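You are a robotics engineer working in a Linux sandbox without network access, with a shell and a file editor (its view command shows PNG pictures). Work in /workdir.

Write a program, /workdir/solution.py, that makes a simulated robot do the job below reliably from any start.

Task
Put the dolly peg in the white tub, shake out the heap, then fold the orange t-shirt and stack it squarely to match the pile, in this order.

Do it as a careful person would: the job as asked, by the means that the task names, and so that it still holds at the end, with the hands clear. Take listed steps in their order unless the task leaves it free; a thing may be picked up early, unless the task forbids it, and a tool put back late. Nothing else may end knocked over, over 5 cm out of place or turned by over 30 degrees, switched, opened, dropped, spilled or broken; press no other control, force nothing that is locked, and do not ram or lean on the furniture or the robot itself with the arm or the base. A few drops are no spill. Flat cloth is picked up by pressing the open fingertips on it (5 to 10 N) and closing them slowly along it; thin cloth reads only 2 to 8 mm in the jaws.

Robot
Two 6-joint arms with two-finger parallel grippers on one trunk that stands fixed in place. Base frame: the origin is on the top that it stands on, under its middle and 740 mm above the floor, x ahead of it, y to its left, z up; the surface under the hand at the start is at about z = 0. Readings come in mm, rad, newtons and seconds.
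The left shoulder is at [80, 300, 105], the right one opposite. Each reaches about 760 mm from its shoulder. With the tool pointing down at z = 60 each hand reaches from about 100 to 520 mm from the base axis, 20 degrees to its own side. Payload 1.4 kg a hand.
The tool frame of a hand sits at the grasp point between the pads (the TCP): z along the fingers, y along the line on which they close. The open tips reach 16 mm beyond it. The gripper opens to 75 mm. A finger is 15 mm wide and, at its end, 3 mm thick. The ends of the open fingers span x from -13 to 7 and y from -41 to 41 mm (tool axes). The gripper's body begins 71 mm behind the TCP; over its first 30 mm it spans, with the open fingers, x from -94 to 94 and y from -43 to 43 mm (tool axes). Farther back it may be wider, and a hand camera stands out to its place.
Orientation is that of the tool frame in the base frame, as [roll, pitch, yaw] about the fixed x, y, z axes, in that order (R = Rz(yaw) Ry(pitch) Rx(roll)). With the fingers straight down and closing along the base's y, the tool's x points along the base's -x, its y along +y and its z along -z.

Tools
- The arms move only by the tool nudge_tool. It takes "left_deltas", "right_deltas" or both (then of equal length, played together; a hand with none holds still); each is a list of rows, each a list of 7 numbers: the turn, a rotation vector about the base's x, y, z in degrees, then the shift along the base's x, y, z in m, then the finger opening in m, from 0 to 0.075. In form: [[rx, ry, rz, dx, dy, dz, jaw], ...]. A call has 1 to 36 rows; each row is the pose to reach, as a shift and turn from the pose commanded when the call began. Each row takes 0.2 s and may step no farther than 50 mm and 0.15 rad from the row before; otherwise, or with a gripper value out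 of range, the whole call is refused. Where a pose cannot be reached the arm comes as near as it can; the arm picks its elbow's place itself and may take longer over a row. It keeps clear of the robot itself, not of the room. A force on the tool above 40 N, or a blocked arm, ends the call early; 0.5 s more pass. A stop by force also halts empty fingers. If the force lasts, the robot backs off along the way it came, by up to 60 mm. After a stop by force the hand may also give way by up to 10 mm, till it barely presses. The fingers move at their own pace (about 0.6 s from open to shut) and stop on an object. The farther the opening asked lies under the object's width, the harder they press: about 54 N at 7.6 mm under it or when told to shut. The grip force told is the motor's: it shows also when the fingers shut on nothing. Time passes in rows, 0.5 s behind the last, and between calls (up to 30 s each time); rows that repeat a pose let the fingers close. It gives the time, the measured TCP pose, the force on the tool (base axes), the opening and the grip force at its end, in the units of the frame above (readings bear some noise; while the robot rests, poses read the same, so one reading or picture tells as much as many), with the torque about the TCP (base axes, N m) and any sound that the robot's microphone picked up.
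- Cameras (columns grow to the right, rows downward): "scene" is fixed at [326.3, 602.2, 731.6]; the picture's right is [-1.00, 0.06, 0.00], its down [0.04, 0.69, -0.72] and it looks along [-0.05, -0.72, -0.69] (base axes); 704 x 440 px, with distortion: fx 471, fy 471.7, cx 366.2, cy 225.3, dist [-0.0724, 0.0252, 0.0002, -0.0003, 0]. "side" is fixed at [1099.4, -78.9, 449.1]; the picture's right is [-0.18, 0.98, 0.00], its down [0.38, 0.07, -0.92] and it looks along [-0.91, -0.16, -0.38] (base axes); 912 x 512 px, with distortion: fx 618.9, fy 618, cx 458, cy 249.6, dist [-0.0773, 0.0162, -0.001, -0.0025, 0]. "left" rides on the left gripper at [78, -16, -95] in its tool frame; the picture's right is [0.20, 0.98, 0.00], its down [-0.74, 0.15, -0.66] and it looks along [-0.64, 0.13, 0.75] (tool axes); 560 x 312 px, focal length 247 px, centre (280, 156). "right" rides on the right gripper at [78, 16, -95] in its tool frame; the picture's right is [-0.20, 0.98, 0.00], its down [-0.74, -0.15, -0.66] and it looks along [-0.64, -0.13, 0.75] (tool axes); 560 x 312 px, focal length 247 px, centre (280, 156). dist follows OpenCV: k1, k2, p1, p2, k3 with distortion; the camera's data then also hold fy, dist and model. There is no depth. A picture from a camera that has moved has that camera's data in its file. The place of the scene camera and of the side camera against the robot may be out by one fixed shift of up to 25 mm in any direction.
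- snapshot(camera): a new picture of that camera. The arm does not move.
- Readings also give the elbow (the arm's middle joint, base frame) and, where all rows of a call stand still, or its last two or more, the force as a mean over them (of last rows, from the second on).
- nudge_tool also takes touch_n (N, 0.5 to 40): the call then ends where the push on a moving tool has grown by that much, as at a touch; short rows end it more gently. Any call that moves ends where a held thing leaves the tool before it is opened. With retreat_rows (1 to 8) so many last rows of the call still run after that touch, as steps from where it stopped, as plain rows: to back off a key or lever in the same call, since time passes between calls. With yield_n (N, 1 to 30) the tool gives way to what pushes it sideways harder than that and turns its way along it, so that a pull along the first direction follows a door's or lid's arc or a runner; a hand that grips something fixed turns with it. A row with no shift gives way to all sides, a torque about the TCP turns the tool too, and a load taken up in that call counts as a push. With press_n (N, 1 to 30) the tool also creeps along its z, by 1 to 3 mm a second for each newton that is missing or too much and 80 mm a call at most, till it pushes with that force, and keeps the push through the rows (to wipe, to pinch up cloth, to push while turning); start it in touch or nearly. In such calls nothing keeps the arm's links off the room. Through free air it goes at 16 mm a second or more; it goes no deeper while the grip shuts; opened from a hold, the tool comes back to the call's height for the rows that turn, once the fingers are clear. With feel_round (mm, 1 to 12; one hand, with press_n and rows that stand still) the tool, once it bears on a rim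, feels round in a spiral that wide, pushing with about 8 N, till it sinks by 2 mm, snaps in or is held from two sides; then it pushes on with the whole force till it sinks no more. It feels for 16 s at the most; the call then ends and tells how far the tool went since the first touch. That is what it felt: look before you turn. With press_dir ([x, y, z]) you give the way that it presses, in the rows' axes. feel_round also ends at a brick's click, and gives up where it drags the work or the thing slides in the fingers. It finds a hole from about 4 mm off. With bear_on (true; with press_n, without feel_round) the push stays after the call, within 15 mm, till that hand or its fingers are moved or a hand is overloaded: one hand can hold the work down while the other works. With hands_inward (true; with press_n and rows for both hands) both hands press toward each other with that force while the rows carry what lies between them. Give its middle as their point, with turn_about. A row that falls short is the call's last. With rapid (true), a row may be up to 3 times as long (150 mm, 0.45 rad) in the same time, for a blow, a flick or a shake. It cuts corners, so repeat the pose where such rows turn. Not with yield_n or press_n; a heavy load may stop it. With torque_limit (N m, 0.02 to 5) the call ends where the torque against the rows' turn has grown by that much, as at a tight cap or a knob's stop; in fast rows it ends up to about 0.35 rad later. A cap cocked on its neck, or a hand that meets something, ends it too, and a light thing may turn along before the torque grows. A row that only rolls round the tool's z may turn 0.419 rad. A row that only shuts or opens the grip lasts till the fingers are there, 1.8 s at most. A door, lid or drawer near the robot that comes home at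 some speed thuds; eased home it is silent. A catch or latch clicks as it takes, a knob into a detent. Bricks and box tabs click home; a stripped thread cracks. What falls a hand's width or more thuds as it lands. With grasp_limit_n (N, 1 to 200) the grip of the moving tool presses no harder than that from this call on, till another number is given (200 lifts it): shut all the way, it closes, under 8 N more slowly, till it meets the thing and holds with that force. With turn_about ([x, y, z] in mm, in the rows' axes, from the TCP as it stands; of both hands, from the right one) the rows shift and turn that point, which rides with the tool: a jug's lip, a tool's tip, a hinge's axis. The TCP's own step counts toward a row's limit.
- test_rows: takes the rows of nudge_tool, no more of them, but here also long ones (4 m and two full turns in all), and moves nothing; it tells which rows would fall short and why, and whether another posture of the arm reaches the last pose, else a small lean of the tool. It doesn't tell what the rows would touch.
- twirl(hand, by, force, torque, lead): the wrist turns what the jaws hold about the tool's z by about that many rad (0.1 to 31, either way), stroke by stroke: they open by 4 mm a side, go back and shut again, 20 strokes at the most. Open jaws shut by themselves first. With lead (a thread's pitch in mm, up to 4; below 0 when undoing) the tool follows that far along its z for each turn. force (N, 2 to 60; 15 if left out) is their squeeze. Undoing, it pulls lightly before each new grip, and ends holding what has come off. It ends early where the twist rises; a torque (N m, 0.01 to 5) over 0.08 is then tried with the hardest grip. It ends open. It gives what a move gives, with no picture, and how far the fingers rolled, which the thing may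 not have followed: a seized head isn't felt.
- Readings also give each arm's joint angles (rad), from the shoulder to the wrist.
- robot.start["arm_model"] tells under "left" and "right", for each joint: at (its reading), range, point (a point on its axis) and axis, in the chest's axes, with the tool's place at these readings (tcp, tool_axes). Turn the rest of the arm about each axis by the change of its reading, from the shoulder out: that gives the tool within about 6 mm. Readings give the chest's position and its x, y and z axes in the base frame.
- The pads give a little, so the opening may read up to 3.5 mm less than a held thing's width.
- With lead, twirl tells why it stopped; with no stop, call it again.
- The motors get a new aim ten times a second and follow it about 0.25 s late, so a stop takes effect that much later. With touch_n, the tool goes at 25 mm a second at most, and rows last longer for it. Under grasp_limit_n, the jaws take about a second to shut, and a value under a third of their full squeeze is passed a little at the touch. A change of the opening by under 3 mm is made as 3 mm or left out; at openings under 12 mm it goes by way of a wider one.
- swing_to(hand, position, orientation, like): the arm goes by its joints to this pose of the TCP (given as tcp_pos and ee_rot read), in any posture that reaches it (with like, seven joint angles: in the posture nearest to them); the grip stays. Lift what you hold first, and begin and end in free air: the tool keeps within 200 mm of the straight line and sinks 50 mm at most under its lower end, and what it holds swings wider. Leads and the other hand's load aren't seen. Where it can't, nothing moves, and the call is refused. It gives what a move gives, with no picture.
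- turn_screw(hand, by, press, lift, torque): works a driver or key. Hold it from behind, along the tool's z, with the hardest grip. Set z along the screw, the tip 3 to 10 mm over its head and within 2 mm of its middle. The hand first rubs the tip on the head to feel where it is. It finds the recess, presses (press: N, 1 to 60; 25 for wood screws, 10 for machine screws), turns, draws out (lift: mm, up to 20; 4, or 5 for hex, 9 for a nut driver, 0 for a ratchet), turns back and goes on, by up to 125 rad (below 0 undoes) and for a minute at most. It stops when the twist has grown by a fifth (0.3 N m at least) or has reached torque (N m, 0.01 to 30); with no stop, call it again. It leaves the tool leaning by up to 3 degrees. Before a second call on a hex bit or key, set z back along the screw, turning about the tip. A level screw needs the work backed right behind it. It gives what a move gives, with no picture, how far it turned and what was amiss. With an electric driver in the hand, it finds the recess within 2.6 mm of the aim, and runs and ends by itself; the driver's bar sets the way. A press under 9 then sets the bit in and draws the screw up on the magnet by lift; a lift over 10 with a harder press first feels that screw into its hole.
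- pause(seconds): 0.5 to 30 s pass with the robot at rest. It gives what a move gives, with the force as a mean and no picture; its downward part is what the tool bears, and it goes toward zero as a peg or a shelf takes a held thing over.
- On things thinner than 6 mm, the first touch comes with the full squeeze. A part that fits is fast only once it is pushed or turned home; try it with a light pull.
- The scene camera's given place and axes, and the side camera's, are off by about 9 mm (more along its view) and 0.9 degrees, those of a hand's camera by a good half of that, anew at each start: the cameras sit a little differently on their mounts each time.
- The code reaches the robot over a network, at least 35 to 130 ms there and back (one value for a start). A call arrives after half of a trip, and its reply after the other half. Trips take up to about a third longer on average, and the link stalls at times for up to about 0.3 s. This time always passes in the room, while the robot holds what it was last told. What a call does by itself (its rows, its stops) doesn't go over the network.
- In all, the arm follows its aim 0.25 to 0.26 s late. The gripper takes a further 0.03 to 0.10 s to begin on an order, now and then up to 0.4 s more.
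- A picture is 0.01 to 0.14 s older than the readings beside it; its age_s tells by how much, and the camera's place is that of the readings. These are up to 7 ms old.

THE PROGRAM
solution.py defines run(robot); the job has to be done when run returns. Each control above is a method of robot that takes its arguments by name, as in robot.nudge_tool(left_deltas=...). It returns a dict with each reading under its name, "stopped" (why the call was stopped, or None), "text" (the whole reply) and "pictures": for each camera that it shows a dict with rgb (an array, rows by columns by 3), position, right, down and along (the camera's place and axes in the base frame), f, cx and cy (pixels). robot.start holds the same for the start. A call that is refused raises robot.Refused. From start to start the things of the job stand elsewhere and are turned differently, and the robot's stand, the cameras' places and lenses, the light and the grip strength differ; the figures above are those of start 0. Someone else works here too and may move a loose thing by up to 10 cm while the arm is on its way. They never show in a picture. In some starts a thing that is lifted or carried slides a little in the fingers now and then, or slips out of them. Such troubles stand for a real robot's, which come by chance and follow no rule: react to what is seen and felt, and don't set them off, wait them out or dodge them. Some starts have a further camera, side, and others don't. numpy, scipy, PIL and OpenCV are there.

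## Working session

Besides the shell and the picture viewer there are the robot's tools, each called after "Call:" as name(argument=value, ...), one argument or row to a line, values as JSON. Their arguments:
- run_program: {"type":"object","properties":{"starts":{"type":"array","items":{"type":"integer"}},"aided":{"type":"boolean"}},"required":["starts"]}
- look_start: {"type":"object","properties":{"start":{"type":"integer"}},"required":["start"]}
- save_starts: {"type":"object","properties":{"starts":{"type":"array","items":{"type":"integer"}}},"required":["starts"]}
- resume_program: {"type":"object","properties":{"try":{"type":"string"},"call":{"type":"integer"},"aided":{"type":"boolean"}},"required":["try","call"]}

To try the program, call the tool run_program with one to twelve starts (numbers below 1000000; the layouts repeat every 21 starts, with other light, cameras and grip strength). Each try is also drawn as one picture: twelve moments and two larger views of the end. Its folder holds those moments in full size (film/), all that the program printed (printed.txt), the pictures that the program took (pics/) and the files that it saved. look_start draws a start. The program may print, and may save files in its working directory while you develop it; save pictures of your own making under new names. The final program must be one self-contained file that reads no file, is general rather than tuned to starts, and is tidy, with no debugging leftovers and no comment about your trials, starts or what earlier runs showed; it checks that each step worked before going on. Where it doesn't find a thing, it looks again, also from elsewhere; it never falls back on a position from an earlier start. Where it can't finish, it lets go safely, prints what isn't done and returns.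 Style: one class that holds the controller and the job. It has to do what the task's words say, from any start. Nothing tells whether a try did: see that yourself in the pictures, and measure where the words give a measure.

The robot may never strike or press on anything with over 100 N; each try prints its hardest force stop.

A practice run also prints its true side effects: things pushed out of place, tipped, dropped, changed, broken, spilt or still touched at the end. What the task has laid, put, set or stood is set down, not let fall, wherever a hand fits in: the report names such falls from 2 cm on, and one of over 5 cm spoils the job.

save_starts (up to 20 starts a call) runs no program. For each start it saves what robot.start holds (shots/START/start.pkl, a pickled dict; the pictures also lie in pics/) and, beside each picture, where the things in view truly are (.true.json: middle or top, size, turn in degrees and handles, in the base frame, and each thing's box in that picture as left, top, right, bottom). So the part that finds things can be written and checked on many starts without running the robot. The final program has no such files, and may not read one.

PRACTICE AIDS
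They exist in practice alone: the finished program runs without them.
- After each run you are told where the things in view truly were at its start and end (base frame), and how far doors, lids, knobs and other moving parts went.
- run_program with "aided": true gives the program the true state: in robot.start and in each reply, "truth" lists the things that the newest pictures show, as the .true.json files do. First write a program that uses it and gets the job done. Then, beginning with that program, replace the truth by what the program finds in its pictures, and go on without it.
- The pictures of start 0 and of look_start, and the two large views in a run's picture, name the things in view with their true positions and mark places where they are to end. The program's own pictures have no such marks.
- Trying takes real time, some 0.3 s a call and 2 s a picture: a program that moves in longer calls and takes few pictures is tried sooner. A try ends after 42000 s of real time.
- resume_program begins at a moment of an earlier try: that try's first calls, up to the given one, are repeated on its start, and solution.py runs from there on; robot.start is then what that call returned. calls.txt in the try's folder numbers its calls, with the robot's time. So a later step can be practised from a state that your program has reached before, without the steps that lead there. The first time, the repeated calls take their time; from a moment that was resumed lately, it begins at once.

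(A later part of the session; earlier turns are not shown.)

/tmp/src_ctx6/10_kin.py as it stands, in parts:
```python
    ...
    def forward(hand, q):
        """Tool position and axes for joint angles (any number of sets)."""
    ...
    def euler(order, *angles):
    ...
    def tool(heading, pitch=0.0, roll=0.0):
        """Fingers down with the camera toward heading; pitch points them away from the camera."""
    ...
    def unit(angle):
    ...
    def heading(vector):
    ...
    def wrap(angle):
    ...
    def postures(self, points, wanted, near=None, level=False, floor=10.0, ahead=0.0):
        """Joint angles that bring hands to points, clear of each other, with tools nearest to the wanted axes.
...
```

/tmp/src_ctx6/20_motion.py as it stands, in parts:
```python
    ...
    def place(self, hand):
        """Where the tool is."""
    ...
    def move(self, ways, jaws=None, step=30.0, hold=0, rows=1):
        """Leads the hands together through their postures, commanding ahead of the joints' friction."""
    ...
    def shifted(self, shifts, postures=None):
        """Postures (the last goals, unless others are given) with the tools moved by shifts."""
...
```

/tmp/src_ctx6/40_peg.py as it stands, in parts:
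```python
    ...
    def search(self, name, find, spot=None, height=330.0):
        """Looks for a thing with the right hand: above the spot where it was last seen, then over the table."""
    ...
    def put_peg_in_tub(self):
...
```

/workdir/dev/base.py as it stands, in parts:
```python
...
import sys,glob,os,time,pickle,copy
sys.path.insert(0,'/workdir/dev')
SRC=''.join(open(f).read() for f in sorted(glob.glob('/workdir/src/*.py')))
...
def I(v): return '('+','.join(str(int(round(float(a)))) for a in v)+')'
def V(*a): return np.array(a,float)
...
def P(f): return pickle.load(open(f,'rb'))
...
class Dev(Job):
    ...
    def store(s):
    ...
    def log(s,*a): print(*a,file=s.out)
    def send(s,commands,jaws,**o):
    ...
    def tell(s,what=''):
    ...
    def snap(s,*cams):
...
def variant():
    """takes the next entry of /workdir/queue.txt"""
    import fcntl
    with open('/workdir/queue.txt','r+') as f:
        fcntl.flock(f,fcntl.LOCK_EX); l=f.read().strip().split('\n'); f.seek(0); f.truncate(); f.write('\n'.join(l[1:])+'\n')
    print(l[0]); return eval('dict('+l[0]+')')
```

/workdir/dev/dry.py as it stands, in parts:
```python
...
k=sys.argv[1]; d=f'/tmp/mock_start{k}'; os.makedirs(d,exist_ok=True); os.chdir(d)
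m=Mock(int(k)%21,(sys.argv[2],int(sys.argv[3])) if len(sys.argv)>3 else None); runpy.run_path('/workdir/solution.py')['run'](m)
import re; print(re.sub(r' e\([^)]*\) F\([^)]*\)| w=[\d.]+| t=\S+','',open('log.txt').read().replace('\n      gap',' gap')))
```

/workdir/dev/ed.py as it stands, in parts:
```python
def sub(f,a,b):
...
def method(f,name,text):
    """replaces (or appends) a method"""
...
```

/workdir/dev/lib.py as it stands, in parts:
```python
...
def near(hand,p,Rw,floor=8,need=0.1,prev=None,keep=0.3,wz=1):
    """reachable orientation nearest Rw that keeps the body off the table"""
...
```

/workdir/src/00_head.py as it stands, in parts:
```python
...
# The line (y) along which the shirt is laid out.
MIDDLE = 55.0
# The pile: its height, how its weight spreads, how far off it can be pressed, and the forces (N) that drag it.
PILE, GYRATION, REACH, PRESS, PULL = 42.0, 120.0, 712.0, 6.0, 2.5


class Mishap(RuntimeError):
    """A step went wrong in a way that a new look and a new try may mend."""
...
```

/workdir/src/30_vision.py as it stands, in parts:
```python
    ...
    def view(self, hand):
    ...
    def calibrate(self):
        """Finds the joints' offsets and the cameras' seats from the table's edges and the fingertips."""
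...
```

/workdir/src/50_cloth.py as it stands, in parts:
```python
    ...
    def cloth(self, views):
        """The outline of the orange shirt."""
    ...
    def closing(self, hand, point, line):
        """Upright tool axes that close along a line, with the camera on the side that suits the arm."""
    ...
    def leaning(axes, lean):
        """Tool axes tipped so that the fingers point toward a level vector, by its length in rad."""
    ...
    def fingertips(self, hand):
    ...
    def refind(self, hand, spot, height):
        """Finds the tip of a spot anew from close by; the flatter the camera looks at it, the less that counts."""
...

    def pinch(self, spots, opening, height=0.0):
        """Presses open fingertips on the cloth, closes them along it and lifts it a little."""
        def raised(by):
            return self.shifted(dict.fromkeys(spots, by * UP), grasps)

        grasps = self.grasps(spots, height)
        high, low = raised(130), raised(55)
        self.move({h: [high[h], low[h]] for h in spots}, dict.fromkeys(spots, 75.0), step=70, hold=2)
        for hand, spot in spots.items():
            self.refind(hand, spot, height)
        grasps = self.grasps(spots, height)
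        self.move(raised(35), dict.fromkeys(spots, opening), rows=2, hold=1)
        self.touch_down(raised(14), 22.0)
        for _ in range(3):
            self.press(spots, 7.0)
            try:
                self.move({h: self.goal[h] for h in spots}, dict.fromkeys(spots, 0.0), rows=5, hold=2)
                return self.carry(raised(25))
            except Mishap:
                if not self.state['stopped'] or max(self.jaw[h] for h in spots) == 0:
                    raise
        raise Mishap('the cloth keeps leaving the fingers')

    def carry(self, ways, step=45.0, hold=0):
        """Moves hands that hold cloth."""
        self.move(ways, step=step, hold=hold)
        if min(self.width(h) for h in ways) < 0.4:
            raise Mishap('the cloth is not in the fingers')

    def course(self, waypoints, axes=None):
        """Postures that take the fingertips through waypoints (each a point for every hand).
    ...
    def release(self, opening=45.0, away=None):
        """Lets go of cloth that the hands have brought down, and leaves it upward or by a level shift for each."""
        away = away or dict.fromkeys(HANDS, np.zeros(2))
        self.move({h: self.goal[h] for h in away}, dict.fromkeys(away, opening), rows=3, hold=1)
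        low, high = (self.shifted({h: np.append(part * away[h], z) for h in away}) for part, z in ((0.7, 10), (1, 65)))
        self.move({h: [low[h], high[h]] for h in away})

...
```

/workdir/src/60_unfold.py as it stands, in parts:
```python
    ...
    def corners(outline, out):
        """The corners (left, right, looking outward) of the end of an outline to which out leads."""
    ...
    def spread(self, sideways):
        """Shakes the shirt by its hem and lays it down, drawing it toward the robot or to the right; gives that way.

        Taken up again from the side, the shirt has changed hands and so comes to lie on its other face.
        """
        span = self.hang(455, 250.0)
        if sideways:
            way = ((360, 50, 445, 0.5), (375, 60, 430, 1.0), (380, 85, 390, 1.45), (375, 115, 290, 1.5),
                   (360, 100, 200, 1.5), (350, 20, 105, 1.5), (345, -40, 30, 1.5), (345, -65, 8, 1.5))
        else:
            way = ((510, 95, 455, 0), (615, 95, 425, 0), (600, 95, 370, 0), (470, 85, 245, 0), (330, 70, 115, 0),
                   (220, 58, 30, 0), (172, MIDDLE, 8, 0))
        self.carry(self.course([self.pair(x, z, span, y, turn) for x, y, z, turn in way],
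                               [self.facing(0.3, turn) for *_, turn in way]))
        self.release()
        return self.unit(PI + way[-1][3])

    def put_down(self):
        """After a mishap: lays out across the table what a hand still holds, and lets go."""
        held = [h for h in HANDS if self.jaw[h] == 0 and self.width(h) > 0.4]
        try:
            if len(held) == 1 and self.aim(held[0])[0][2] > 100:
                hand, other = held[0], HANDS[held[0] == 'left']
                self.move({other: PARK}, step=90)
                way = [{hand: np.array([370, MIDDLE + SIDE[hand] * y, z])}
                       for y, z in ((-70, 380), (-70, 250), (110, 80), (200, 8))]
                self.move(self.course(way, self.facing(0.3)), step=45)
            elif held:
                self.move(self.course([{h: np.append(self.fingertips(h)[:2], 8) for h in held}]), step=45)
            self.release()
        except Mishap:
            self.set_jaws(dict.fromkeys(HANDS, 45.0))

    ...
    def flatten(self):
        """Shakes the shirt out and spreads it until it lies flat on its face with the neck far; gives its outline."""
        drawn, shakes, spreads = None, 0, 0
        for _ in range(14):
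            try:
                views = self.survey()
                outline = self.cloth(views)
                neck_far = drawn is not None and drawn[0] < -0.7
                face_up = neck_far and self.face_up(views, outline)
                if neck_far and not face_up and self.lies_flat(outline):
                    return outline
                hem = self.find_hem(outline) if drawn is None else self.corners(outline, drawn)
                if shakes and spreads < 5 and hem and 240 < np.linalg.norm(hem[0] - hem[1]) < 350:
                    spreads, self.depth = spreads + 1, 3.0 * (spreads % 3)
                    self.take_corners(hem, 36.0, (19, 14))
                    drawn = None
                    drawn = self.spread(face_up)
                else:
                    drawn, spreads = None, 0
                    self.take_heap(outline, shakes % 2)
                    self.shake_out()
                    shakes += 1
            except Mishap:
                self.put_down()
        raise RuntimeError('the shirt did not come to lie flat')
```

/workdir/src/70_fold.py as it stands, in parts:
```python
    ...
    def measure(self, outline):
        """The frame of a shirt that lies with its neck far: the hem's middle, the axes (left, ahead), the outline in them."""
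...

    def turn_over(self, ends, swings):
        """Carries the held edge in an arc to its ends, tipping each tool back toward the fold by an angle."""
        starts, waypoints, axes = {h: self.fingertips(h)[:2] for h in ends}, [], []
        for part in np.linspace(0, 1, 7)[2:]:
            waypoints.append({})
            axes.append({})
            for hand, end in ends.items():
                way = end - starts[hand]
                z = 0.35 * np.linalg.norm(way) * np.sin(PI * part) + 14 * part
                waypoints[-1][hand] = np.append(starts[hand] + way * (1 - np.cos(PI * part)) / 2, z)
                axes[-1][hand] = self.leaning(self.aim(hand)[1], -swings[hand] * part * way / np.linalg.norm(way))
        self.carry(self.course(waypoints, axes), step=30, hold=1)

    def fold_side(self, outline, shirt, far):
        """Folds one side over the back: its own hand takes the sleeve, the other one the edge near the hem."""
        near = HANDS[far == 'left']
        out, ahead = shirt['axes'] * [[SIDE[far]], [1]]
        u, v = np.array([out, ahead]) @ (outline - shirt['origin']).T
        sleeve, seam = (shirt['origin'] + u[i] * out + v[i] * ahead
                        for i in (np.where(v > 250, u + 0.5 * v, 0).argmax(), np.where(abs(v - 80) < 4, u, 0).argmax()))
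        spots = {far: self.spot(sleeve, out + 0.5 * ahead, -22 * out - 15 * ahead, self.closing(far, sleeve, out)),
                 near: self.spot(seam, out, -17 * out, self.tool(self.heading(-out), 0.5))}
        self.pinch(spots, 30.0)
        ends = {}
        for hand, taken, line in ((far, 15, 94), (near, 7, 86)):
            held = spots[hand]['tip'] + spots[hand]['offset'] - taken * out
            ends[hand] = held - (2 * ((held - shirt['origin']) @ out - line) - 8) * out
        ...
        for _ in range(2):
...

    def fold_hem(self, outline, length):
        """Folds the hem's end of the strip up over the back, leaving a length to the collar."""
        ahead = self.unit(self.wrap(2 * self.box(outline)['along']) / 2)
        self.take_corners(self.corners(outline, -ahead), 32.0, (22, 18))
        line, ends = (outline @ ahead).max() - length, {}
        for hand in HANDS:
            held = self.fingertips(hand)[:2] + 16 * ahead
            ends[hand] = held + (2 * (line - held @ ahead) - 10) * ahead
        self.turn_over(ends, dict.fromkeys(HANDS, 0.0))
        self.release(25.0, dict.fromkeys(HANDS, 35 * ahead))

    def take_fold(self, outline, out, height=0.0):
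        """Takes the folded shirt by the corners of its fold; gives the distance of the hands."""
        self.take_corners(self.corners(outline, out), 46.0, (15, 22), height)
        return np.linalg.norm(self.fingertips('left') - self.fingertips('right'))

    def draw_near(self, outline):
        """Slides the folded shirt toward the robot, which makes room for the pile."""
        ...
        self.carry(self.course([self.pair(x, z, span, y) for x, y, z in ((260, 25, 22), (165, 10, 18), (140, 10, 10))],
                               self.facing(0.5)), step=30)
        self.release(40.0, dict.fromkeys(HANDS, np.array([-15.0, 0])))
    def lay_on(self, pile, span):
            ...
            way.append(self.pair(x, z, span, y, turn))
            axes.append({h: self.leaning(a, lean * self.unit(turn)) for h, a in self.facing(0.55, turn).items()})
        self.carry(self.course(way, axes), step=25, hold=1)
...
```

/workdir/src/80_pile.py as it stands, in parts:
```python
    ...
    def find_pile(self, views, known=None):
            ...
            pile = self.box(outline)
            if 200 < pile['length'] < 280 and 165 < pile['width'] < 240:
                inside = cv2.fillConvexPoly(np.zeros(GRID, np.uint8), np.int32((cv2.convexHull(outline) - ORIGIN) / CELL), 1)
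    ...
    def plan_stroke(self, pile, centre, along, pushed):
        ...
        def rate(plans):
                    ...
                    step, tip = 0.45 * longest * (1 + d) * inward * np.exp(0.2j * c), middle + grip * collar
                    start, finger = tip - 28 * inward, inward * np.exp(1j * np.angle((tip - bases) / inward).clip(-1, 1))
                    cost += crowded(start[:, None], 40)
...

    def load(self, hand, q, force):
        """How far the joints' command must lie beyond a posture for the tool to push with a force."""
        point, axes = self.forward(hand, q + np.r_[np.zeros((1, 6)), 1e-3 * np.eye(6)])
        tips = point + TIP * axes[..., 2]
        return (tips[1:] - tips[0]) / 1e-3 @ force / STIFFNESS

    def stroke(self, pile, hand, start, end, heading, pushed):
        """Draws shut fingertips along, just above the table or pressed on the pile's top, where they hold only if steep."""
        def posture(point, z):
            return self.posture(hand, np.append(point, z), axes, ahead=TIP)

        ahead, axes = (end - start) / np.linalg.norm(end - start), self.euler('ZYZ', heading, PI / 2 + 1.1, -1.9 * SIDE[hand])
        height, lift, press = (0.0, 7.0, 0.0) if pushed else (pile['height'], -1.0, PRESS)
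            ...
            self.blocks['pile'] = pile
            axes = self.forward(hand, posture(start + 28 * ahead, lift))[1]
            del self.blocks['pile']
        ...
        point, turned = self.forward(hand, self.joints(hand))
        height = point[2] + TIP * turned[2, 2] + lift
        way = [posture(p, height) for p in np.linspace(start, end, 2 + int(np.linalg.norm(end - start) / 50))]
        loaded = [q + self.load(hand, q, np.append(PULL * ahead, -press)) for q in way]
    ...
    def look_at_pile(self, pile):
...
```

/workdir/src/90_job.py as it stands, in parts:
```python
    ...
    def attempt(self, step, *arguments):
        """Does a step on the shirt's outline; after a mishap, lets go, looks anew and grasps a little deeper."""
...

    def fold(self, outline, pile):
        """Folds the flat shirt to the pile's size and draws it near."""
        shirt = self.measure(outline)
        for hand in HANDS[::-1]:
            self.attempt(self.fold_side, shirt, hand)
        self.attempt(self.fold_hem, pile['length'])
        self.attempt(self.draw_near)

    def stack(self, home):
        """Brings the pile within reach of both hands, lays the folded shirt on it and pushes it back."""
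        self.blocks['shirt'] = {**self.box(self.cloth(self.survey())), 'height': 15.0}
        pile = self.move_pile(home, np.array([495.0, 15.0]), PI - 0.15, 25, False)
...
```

```bash
cd /workdir; rm -rf /tmp/src_ctx7; cp -r src /tmp/src_ctx7; python3 - <<'E'
import sys; sys.path.insert(0,'dev')
from ed import *
method('50','give','')
method('80','load','')
method('20','set_jaws','''
    def load(self, hand, q, force):
        """How far the joints' command must lie beyond a posture for the tool to push with a force."""
        point, axes = self.forward(hand, q + np.r_[np.zeros((1, 6)), 1e-3 * np.eye(6)])
        tips = point + TIP * axes[..., 2]
        return (tips[1:] - tips[0]) / 1e-3 @ force / STIFFNESS

    def set_jaws(self, jaws):
        self.send({h: [self.command[h]] for h in jaws}, {h: [jaw] for h, jaw in jaws.items()})
''')
method('50','press','')
method('50','pinch','''
    def pinch(self, spots, opening, height=0.0):
        """Presses open fingertips on the cloth, closes them along it and lifts it a little."""
        def raised(by):
            return self.shifted(dict.fromkeys(spots, by * UP), grasps)

        def pressed(postures):
            return {h: q + self.load(h, q, -PINCH * UP) for h, q in postures.items()}

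        grasps = self.grasps(spots, height)
        high, low = raised(130), raised(55)
        self.move({h: [high[h], low[h]] for h in spots}, dict.fromkeys(spots, 75.0), step=70, hold=2)
        for hand, spot in spots.items():
            self.refind(hand, spot, height)
        grasps = self.grasps(spots, height)
        self.move(raised(35), dict.fromkeys(spots, opening), rows=2, hold=1)
        legs = raised(16), raised(8), raised(3), pressed(raised(3))
        self.move({h: [leg[h] for leg in legs] for h in spots}, step=22, hold=1)
        for _ in range(3):
            self.move(pressed(self.shifted({h: (self.place(h) - self.forward(h, grasps[h])[0]) * UP for h in spots}, grasps)))
            try:
                self.move({h: self.goal[h] for h in spots}, dict.fromkeys(spots, 0.0), rows=3, hold=1)
                return self.carry(raised(25))
            except Mishap:
                if not self.state['stopped'] or max(self.jaw[h] for h in spots) == 0:
                    raise
        raise Mishap('the cloth keeps leaving the fingers')
''')
sub('00',"MIDDLE = 55.0\n","MIDDLE = 55.0\n# The force (N) with which the fingertips are pressed on cloth, beyond the joints' friction.\nPINCH = 5.0\n")
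sub('50',"dict.fromkeys(away, opening), rows=3, hold=1)","dict.fromkeys(away, opening), hold=1)")
method('50','facing','''
    def facing(self, lean, turn=0.0, twist=0.0):
        """Tools side by side that lean toward each other, with the cameras outside, or twisted round toward the robot."""
        return {h: self.tool(SIDE[h] * (PI / 2 + twist) + turn, lean * np.cos(twist)) for h in HANDS}
''')
method('60','take_corners','''
    def take_corners(self, corners, opening, inward, twist=0.0, height=0.0):
        """Takes two corners (left, right, looking outward), with the hands facing each other.

        The grasps lie inward from their edge and from the sides.
        """
        left = (corners[0] - corners[1]) / np.linalg.norm(corners[0] - corners[1])
        out, sides = left[::-1] * [1, -1], [(corners[0], left), (corners[1], -left)]
        sides = sides if left @ [0.6, 1] > 0 else sides[::-1]
        lean = 0.25 if np.linalg.norm(corners[0] - corners[1]) > 240 else 0.5
        axes = self.facing(lean, self.heading(sides[0][1]) - PI / 2, twist)
        self.pinch({hand: self.spot(tip, side + out, -inward[0] * out - inward[1] * side, axes[hand])
                    for hand, (tip, side) in zip(HANDS, sides)}, opening, height)
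''')
sub('60',"[self.facing(0.3, turn) for *_, turn in way]))","[self.facing(0.3, turn, self.P['hem'][2] * (z < 150)) for *_, z, turn in way]))")
sub('60',"self.take_corners(hem, 36.0, (19, 14))","self.take_corners(hem, *self.P['hem'])")
method('70','turn_over','''
    def turn_over(self, ends, swing):
        """Carries the held edge in an arc to its ends, tipping the tools back toward the fold by an angle."""
        starts, waypoints, axes = {h: self.fingertips(h)[:2] for h in ends}, [], []
        for part in np.linspace(0, 1, 7)[2:]:
            waypoints.append({})
            axes.append({})
            for hand, end in ends.items():
                way = end - starts[hand]
                z = 0.35 * np.linalg.norm(way) * np.sin(PI * part) + 14 * part
                waypoints[-1][hand] = np.append(starts[hand] + way * (1 - np.cos(PI * part)) / 2, z)
                axes[-1][hand] = self.leaning(self.aim(hand)[1], -swing * part * way / np.linalg.norm(way))
        self.carry(self.course(waypoints, axes), step=30, hold=1)
''')
method('70','fold_side','''
    def fold_corner(self, outline, shirt, hand):
        """Folds a corner of the hem in over the back."""
        out, ahead = shirt['axes'] * [[SIDE[hand]], [1]]
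        corner = outline[(outline @ (out - ahead)).argmax()]
        opening, inward, along = self.P['corner']
        spot = self.spot(corner, out - ahead, inward[1] * ahead - inward[0] * out, self.closing(hand, corner, ahead if along else out))
        self.move({HANDS[hand == 'left']: PARK}, step=90)
        self.pinch({hand: spot}, opening)
        held = spot['tip'] + spot['offset'] - (0 if along else 10) * out
        self.turn_over({hand: held - (2 * ((held - shirt['origin']) @ out - 94) - 8) * out}, 0.0 if along else 0.7)
        self.release(25.0, {hand: -25 * out})

    def fold_sleeve(self, outline, shirt, hand):
        """Folds one side over the back by its sleeve."""
        out, ahead = shirt['axes'] * [[SIDE[hand]], [1]]
        u, v = np.array([out, ahead]) @ (outline - shirt['origin']).T
        top, under = (outline[np.where(v > 200, u + slant * v, -1e3).argmax()].astype(float) for slant in (0.5, -1.0))
        if self.P['sleeve'] == 'top':
            spot = self.spot(top, out + 0.5 * ahead, -22 * out - 15 * ahead, self.closing(hand, top, out))
        else:
            spot = self.spot(top + self.P['sleeve'] * (under - top), out - 0.4 * ahead, -16 * out, self.closing(hand, top, out))
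        self.move({HANDS[hand == 'left']: PARK}, step=90)
        self.pinch({hand: spot}, 30.0)
        held = spot['tip'] + spot['offset'] - 15 * out
        self.turn_over({hand: held - (2 * ((held - shirt['origin']) @ out - 92) - 8) * out}, 0.7)
        for _ in range(3):
            u, v = np.array([out, ahead]) @ (self.rim(self.view(hand), 15.0) - shirt['origin']).T
            edge = u[(abs(v - shirt['length'] + 100) < 40) & (u > 50) & (u < 170)]
            self.log('    edge', len(edge) and np.percentile(edge, [30, 70]))
            if len(edge) < 10 or np.percentile(edge, 70) < 98:
                break
            self.carry(self.shifted({hand: np.append(-min(2 * (np.percentile(edge, 70) - 92), 60) * out, 0)}), step=20)
        self.release(25.0, {hand: -35 * out})
''')
method('70','fold_hem','''
    def fold_hem(self, outline, length):
        """Folds the hem's end of the strip up over the back, leaving a length to the collar."""
        ahead = self.unit(self.wrap(2 * self.box(outline)['along']) / 2)
        left = ahead[::-1] * [-1, 1]
        opening, inward, twist = self.P['half']
        self.take_corners(self.corners(outline, -ahead), opening, inward, twist)
        v = outline @ ahead
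        across = (outline @ left)[v > v.max() - 160]
        line, ends = v.max() - length, {}
        for hand in HANDS:
            held = self.fingertips(hand)[:2] @ ahead + 10 * np.cos(twist)
            ends[hand] = (2 * line - held - 10) * ahead + ((across.min() + across.max()) / 2 + SIDE[hand] * 72) * left
        self.log('    hem', *[I(self.fingertips(h)[:2]) + I(ends[h]) for h in HANDS], round(v.max()))
        self.turn_over(ends, 0.0)
        self.release(25.0, dict.fromkeys(HANDS, 35 * np.cos(twist) * ahead))
''')
sub('70',"self.take_corners(self.corners(outline, out), 46.0, (15, 22), height)","self.take_corners(self.corners(outline, out), *self.P['fold'], height)")
sub('70',"                               self.facing(0.5)), step=30)","                               self.facing(0.5, 0.0, self.P['fold'][2])), step=30)")
sub('70',"self.facing(0.55, turn).items()","self.facing(0.55, turn, self.P['fold'][2] * (z < 150)).items()")
method('90','fold','''
    def fold(self, outline, pile):
        """Folds the flat shirt to the pile's size and draws it near."""
        shirt = self.measure(outline)
        for hand in HANDS[::-1]:
            if self.P.get('corner'):
                self.attempt(self.fold_corner, shirt, hand)
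            self.attempt(self.fold_sleeve, shirt, hand)
        self.attempt(self.fold_hem, pile['length'] - 20)
        self.attempt(self.draw_near)
''')
# pushing: flatter finger, more standoff, table height checked
sub('80',"if 200 < pile['length'] < 280 and 165 < pile['width'] < 240:","if 200 < pile['length'] < 320 and 165 < pile['width'] < 270:")
sub('80',"start, finger = tip - 28 * inward,","start, finger = tip - 40 * inward,")
sub('80',"self.euler('ZYZ', heading, PI / 2 + 1.1, -1.9 * SIDE[hand])","self.euler('ZYZ', heading, PI / 2 + (0.75 if pushed else 1.1), -1.9 * SIDE[hand])")
sub('80',"posture(start + 28 * ahead, lift)","posture(start + 40 * ahead, lift)")
sub('80',"""        height = point[2] + TIP * turned[2, 2] + lift
""","""        if point[2] + TIP * turned[2, 2] > height + 16:
            raise Mishap('the fingers have come down on something else')
        height = point[2] + TIP * turned[2, 2] + lift
""")
E
grep -h -A5 "^STROKE" runs/033_start*/log.txt | grep touch_down | cut -c1-110 | awk '{print $5,$6,$7}' | head -70 | column -c 200
```

```text
bash: column: command not found
```

```bash
cd /workdir; grep -h -A8 "^STROKE" runs/033_start*/log.txt | grep touch_down | awk '{print $5}' | tr '\n' ' '
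cat > solution.py <<'E'
import sys,traceback; sys.path.insert(0,'/workdir/dev')
from base import *
class D(Dev):
    def lay_on(s,p,span):
        s.log('LAY',I(p['centre']),round(np.degrees(p['along'])),round(span)); s.snap('side'); Job.lay_on(s,p,span); s.tell('laid')
    def survey(s):
        if time.time()-s.t0>3300: raise RuntimeError('dev time')
        v=Job.survey(s); s.log('LOOK',s.n,sys._getframe(1).f_code.co_name); s.snap('side'); s.shirt(); return v
    def measure(s,o):
        m=Job.measure(s,o); s.log('MEASURE',I(m['origin']),m['axes'][1],I([m['width'],m['length'],cv2.contourArea(o)])); return m
def run(robot):
    j=D(robot); j.P=variant(); j.log('P',j.P)
    try:
        j.calibrate(); j.put_peg_in_tub(); home=j.look_at_pile(j.search('pile',j.find_pile,V(700,-200))); j.home=j.blocks['pile']=home; j.log('HOME',I(home['centre']),round(np.degrees(home['along'])),I([home['length'],home['width']]))
        j.fold(j.flatten(),home)
        j.stack(home); j.tell('end')
    except Exception as e: print(j.n,repr(e)); j.log(traceback.format_exc()); j.snap('scene','side')
    j.store()
E
cat > /tmp/dr.py <<'E'
import sys,traceback; sys.path.insert(0,'/workdir/dev')
from base import *
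def run(robot):
    j=Dev(robot,('033_start11',159)); j.P=eval('dict('+os.environ['PP']+')')
    o=j.cloth(j.survey()); shirt=j.measure(o)
    j.take_corners([V(470,200),V(490,-100)],*j.P['hem']); j.spread(False)
    for h in HANDS[::-1]:
        j.survey()
        if j.P.get('corner'): j.fold_corner(o,shirt,h); j.survey()
        j.fold_sleeve(o,shirt,h)
    j.survey()
    rect=lambda a,b,c,d:np.float32([[x,y] for x in np.arange(a,b,2) for y in (c,d)])
    j.fold_hem(rect(160,580,-50,150),210); j.survey()
    j.draw_near(rect(360,580,-45,145)); j.survey()
    p={'centre':V(495,15),'along':PI-.15,'length':225,'width':185,'height':42}; j.blocks['pile']=p
    j.lay_on(p,j.take_fold(rect(130,350,-85,105),j.unit(PI)))
E
sed -i "s#runpy.run_path('/workdir/solution.py')#runpy.run_path(os.environ.get('SOL','/workdir/solution.py'))#" dev/dry.py
SOL=/tmp/dr.py PP="hem=(34,(12,18),1.57),corner=(28,(11,17),1),sleeve=0.5,half=(34,(14,20),1.4),fold=(40,(14,20),0.8)" python3 dev/dry.py 11 033_start11 159 2>/dev/null | grep -v survey | cut -c1-190
```

```text
(720,-137,57) (678,-69,58) (627,19,59) (443,67,59) (366,72,11) (729,-155,56) (675,-69,57) (657,-33,57) (429,35,57) (583,10,58) (366,114,14) (460,81,27) (472,-105,16) (634,60,35) (654,50,33) (736,-162,49) (675,-47,49) (642,-2,50) (431,53,54) (568,39,50) (751,-173,70) (671,-68,65) (641,-5,69) (433,50,59) (506,32,59) (739,-147,65) (672,-59,60) (648,-26,58) (423,60,58) (562,24,57) (740,-129,67) (691,-91,69) (633,30,74) (497,30,59) (605,-39,56) (552,23,60) (576,32,56) (464,93,57) (588,86,62) (613,25,65) (598,-26,57) (560,-51,58) (566,-13,60) (562,21,61) (718,-126,60) (657,-31,50) (611,28,51) (433,94,54) (465,86,51) (728,-108,58) (669,-39,54) (542,-26,56) (652,-32,58) (489,32,56) (640,-22,54) (567,31,55) (519,-40,55) (530,-5,56) (551,-5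,52) (552,13,53) (578,21,55) (534,9,53) (531,26,53) [169] send<pinch  |l (461,181,60) |r (473,-84,69) gap (147,100,121) (1,-1,-100)(-100,-7,0) (12,6,-99)(-99,-7,-12)
[170] send<pinch  |l (461,181,41) |r (473,-84,49) gap (148,100,133) (-1,-2,-100)(-100,-7,1) (8,4,-100)(-99,-8,-8)
[171] send<pinch  |l (460,183,-6) |r (476,-85,-9) gap (134,93,140) (-4,1,-100)(-100,-7,4) (1,-1,-100)(-100,-8,-1)
[172] send<pinch  |l (459,184,-30) |r (478,-84,-23) gap (136,90,156) (-4,1,-100)(-100,-7,4) (1,-1,-100)(-100,-8,-1)
[173] send<pinch  |l (459,184,-30) |r (478,-84,-23) gap (136,90,156) (-4,1,-100)(-100,-7,4) (1,-1,-100)(-100,-8,-1)
[174] send<pinch  |l (458,181,52) |r (473,-81,52) gap (137,100,128) (-2,0,-100)(-100,-6,2) (7,2,-100)(-99,-7,-7)
[175] send<hang  |l (308,188,467) |r (315,-81,476) gap (140,100,97) (74,-49,-46)(15,78,-61) (56,70,-44)(21,-63,-75)
[176] send<shake  |l (318,187,459) |r (321,-81,458) gap (193,100,161) (74,-49,-46)(15,78,-61) (56,70,-44)(21,-63,-75)
[177] send<spread  |l (175,200,21) |r (174,-89,22) gap (105,100,31) (-4,0,-100)(-100,1,4) (-5,-4,-100)(-100,-2,5)
[178] send<release  |l (175,200,21) |r (174,-89,22) gap (105,100,31) (-4,0,-100)(-100,1,4) (-5,-4,-100)(-100,-2,5)
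[179] send<release  |l (172,202,95) |r (173,-91,96) gap (102,100,38) (-4,0,-100)(-100,1,4) (-5,-4,-100)(-100,-2,5)
[180] send<rise  |l (168,201,176) |r (169,-92,178) gap (133,100,46) (16,-16,-97)(-99,1,-16) (2,9,-100)(-100,-2,-3)
[190] send<fold_corner  |l (224,374,340) gap (314,100,50) (66,28,-70)(-65,-27,-71)
[191] send<pinch  |r (175,-99,64) gap (236,100,23) (0,0,-100)(2,-100,0)
[192] send<pinch  |r (175,-99,44) gap (238,100,43) (0,0,-100)(2,-100,0)
[193] send<pinch  |r (168,-98,6) gap (231,100,31) (-1,0,-100)(2,-100,0)
[194] send<pinch  |r (168,-99,-8) gap (229,100,30) (-1,0,-100)(2,-100,0)
[195] send<pinch  |r (168,-99,-8) gap (229,100,30) (-1,0,-100)(2,-100,0)
[196] send<pinch  |r (175,-99,49) gap (239,100,44) (0,0,-100)(2,-100,0)
[197] send<turn_over  |r (173,29,28) gap (129,100,46) (0,0,-100)(2,-100,0)
[198] send<release  |r (173,29,28) gap (129,100,108) (0,0,-100)(2,-100,0)
[199] send<release  |r (169,42,95) gap (112,100,79) (0,0,-100)(2,-100,0)
[200] send<rise  |r (169,40,180) gap (109,100,76) (5,16,-99)(3,-99,-16)
[210] send<fold_sleeve  |l (224,374,340) gap (314,100,50) (66,28,-70)(-65,-27,-71)
[211] send<pinch  |r (416,-122,60) gap (367,100,126) (0,0,-100)(-100,-2,0)
[212] send<pinch  |r (415,-123,40) gap (392,92,138) (0,0,-100)(-100,-2,0)
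[213] send<pinch  |r (414,-125,-4) gap (390,65,148) (-1,-1,-100)(-100,-2,1)
[214] send<pinch  |r (413,-125,-27) gap (391,58,164) (-1,-1,-100)(-100,-2,1)
[215] send<pinch  |r (413,-125,-27) gap (391,58,164) (-1,-1,-100)(-100,-2,1)
[216] send<pinch  |r (412,-119,51) gap (390,80,139) (0,0,-100)(-100,-2,0)
[217] send<turn_over  |r (402,44,26) gap (215,100,148) (40,-25,-88)(-92,-16,-37)
    edge [120.41 128.93]
[219] send<fold_sleeve  |r (408,114,27) gap (177,100,227) (51,-10,-85)(-86,-16,-49)
    edge 0
[221] send<release  |r (408,114,27) gap (177,100,236) (51,-10,-85)(-86,-16,-49)
[222] send<release  |r (407,148,110) gap (156,100,236) (61,7,-79)(-78,-11,-61)
[223] send<rise  |r (404,147,186) gap (161,100,236) (67,17,-72)(-72,-7,-69)
[233] send<fold_corner  |r (224,-374,340) gap (367,100,50) (66,-28,-70)(-65,27,-71)
[234] send<pinch  |l (178,204,65) gap (349,100,-4) (0,0,-100)(-2,100,0)
[235] send<pinch  |l (177,204,45) gap (351,100,25) (0,0,-100)(-2,100,0)
[236] send<pinch  |l (170,201,8) gap (346,100,7) (-1,-1,-100)(-2,100,-1)
[237] send<pinch  |l (170,201,-3) gap (345,100,4) (-1,-1,-100)(-2,100,-1)
[238] send<pinch  |l (170,201,-3) gap (345,100,4) (-1,-1,-100)(-2,100,-1)
[239] send<pinch  |l (177,204,48) gap (352,100,26) (0,0,-100)(-2,100,0)
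[240] send<turn_over  |l (177,110,23) gap (250,100,20) (0,0,-100)(-2,100,0)
[241] send<release  |l (177,110,23) gap (250,100,27) (0,0,-100)(-2,100,0)
[242] send<release  |l (177,86,103) gap (232,100,42) (0,0,-100)(-2,100,0)
[243] send<rise  |l (177,89,178) gap (230,100,42) (4,-8,-100)(-1,100,-8)
[253] send<fold_sleeve  |r (224,-374,340) gap (367,100,50) (66,-28,-70)(-65,27,-71)
[254] send<pinch  |l (423,265,61) gap (436,100,82) (0,0,-100)(-100,-2,0)
[255] send<pinch  |l (423,265,41) gap (486,100,105) (0,0,-100)(-100,-2,0)
[256] send<pinch  |l (421,265,-2) gap (487,100,117) (-1,0,-100)(-100,-2,1)
[257] send<pinch  |l (420,265,-22) gap (491,100,134) (-1,0,-100)(-100,-2,1)
[258] send<pinch  |l (420,265,-22) gap (491,100,134) (-1,0,-100)(-100,-2,1)
[259] send<pinch  |l (422,264,51) gap (485,100,106) (0,0,-100)(-100,-2,0)
[260] send<turn_over  |l (421,64,27) gap (301,100,108) (26,43,-86)(-97,12,-23)
    edge [91.83 93.71]
[262] send<release  |l (421,64,27) gap (301,100,177) (26,43,-86)(-97,12,-23)
[263] send<release  |l (422,30,105) gap (284,100,175) (41,30,-86)(-91,17,-37)
[264] send<rise  |l (421,31,182) gap (284,100,168) (53,20,-82)(-84,19,-50)
[274] send<pinch  |l (170,131,69) |r (176,-31,62) gap (33,100,61) (40,-10,-91)(-89,19,-41) (-6,0,-100)(-100,-6,6)
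[275] send<pinch  |l (169,133,43) |r (176,-31,42) gap (36,100,56) (40,-10,-91)(-89,19,-41) (-6,0,-100)(-100,-6,6)
[276] send<pinch  |l (151,153,2) |r (177,-36,2) gap (37,100,40) (37,-6,-93)(-90,21,-38) (-5,-2,-100)(-100,-6,5)
[277] send<pinch  |l (156,142,-11) |r (177,-37,-15) gap (41,100,47) (37,-6,-93)(-90,21,-38) (-5,-2,-100)(-100,-6,5)
[278] send<pinch  |l (156,142,-11) |r (177,-37,-15) gap (41,100,47) (37,-6,-93)(-90,21,-38) (-5,-2,-100)(-100,-6,5)
[279] send<pinch  |l (169,133,46) |r (171,-28,50) gap (39,100,51) (40,-10,-91)(-89,19,-41) (-6,0,-100)(-100,-6,6)
    hem (174,130)(550,122) (174,-30)(550,-22) 578
[280] send<turn_over  |l (553,121,28) |r (550,-25,23) gap (35,100,65) (41,-11,-90)(-89,18,-43) (31,22,-92)(-95,0,-32)
[281] send<release  |l (553,121,28) |r (550,-25,23) gap (64,100,212) (41,-11,-90)(-89,18,-43) (31,22,-92)(-95,0,-32)
[282] send<release  |l (547,124,105) |r (549,-28,106) gap (71,100,191) (47,-13,-88)(-85,20,-48) (40,28,-87)(-91,2,-41)
[283] send<rise  |l (545,125,181) |r (556,-24,186) gap (79,100,177) (55,-14,-82)(-80,20,-57) (50,35,-79)(-86,8,-51)
[293] send<pinch  |l (371,130,61) |r (371,-30,60) gap (31,100,107) (28,-27,-92)(-66,64,-39) (28,28,-92)(-66,-64,-39)
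[294] send<pinch  |l (370,130,41) |r (370,-30,40) gap (35,100,107) (28,-27,-92)(-66,64,-39) (28,28,-92)(-66,-64,-39)
[295] send<pinch  |l (345,145,-5) |r (348,-50,-9) gap (36,100,90) (23,-24,-94)(-69,65,-33) (23,23,-95)(-68,-66,-32)
[296] send<pinch  |l (355,139,-26) |r (356,-42,-34) gap (40,100,105) (23,-24,-94)(-69,65,-33) (23,23,-95)(-68,-66,-32)
[297] send<pinch  |l (355,139,-26) |r (356,-42,-34) gap (40,100,105) (23,-24,-94)(-69,65,-33) (23,23,-95)(-68,-66,-32)
[298] send<pinch  |l (370,128,48) |r (370,-30,49) gap (37,100,105) (28,-27,-92)(-66,64,-39) (28,28,-92)(-66,-64,-39)
[299] send<draw_near  |l (139,90,24) |r (138,-70,24) gap (33,100,21) (15,-40,-90)(-70,60,-38) (23,39,-89)(-65,-62,-44)
[300] send<release  |l (139,90,24) |r (138,-70,24) gap (45,100,28) (15,-40,-90)(-70,60,-38) (23,39,-89)(-65,-62,-44)
[301] send<release  |l (123,93,96) |r (122,-73,96) gap (36,100,31) (15,-40,-90)(-70,60,-38) (23,39,-89)(-65,-62,-44)
[302] send<rise  |l (123,94,171) |r (122,-73,171) gap (25,100,67) (15,-40,-90)(-70,60,-38) (23,39,-89)(-65,-62,-44)
[312] send<pinch  |l (141,91,68) |r (140,-72,62) gap (38,100,15) (34,-43,-84)(-52,65,-55) (37,41,-83)(-57,-61,-55)
[313] send<pinch  |l (140,93,42) |r (140,-72,42) gap (38,100,17) (34,-43,-84)(-52,65,-55) (37,41,-83)(-57,-61,-55)
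[314] send<pinch  |l (125,122,-6) |r (125,-102,-6) gap (40,100,1) (31,-36,-88)(-53,70,-48) (35,34,-87)(-58,-65,-49)
[315] send<pinch  |l (128,112,-24) |r (128,-91,-25) gap (48,100,15) (31,-37,-88)(-53,69,-48) (35,35,-87)(-58,-65,-49)
[316] send<pinch  |l (128,112,-24) |r (128,-91,-25) gap (48,100,15) (31,-37,-88)(-53,69,-48) (35,35,-87)(-58,-65,-49)
[317] send<pinch  |l (140,93,45) |r (140,-72,45) gap (40,100,14) (34,-43,-84)(-52,65,-55) (37,41,-83)(-57,-61,-55)
[318] send<lay_on  |l (605,77,75) |r (578,-80,65) gap (33,54,-12) (39,-38,-84)(-51,67,-54) (34,41,-85)(-80,-36,-49)
[319] send<settle  |l (589,84,76) |r (573,-81,86) gap (91,66,185) (39,-38,-84)(-51,67,-54) (34,41,-85)(-80,-36,-49)
[320] send<release  |l (589,84,76) |r (573,-81,86) gap (91,66,185) (39,-38,-84)(-51,67,-54) (34,41,-85)(-80,-36,-49)
[321] send<release  |l (632,93,159) |r (605,-98,159) gap (119,79,203) (55,-42,-72)(-44,60,-67) (48,45,-76)(-73,-28,-63)
```

```bash
cd /workdir; python3 - <<'E'
import sys; sys.path.insert(0,'dev')
from ed import *
sub('80',"> height + 16:","> height + 22:")
H=['(34,(12,18),1.57)','(32,(13,13),0.8)','(26,(11,12),0)']
C=['None','(28,(11,17),1)','(28,(15,14),0)']
F=['(32,(20,18),0)','(32,(16,16),0.8)','(34,(14,20),1.4)']
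D=['(46,(15,22),0)','(40,(16,20),0.8)']
rows=[(0,"'top'",0,0,0),(0,0.5,0,2,0),(0,0.85,0,1,1),(0,"'top'",1,0,1),(0,0.5,2,1,0),(0,0.5,1,2,1),(1,"'top'",0,1,0),(1,0.5,0,0,1),(1,0.85,1,0,0),(2,"'top'",2,2,0),(2,0.5,0,0,0),(2,0.85,0,1,1)]
open('queue.txt','w').write(''.join(f'hem={H[h]},sleeve={s},corner={C[c]},half={F[f]},fold={D[d]}\n' for h,s,c,f,d in rows))
E
cat queue.txt
```

```text
hem=(34,(12,18),1.57),sleeve='top',corner=None,half=(32,(20,18),0),fold=(46,(15,22),0)
hem=(34,(12,18),1.57),sleeve=0.5,corner=None,half=(34,(14,20),1.4),fold=(46,(15,22),0)
hem=(34,(12,18),1.57),sleeve=0.85,corner=None,half=(32,(16,16),0.8),fold=(40,(16,20),0.8)
hem=(34,(12,18),1.57),sleeve='top',corner=(28,(11,17),1),half=(32,(20,18),0),fold=(40,(16,20),0.8)
hem=(34,(12,18),1.57),sleeve=0.5,corner=(28,(15,14),0),half=(32,(16,16),0.8),fold=(46,(15,22),0)
hem=(34,(12,18),1.57),sleeve=0.5,corner=(28,(11,17),1),half=(34,(14,20),1.4),fold=(40,(16,20),0.8)
hem=(32,(13,13),0.8),sleeve='top',corner=None,half=(32,(16,16),0.8),fold=(46,(15,22),0)
hem=(32,(13,13),0.8),sleeve=0.5,corner=None,half=(32,(20,18),0),fold=(40,(16,20),0.8)
hem=(32,(13,13),0.8),sleeve=0.85,corner=(28,(11,17),1),half=(32,(20,18),0),fold=(46,(15,22),0)
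hem=(26,(11,12),0),sleeve='top',corner=(28,(15,14),0),half=(34,(14,20),1.4),fold=(46,(15,22),0)
hem=(26,(11,12),0),sleeve=0.5,corner=None,half=(32,(20,18),0),fold=(46,(15,22),0)
hem=(26,(11,12),0),sleeve=0.85,corner=None,half=(32,(16,16),0.8),fold=(40,(16,20),0.8)
```

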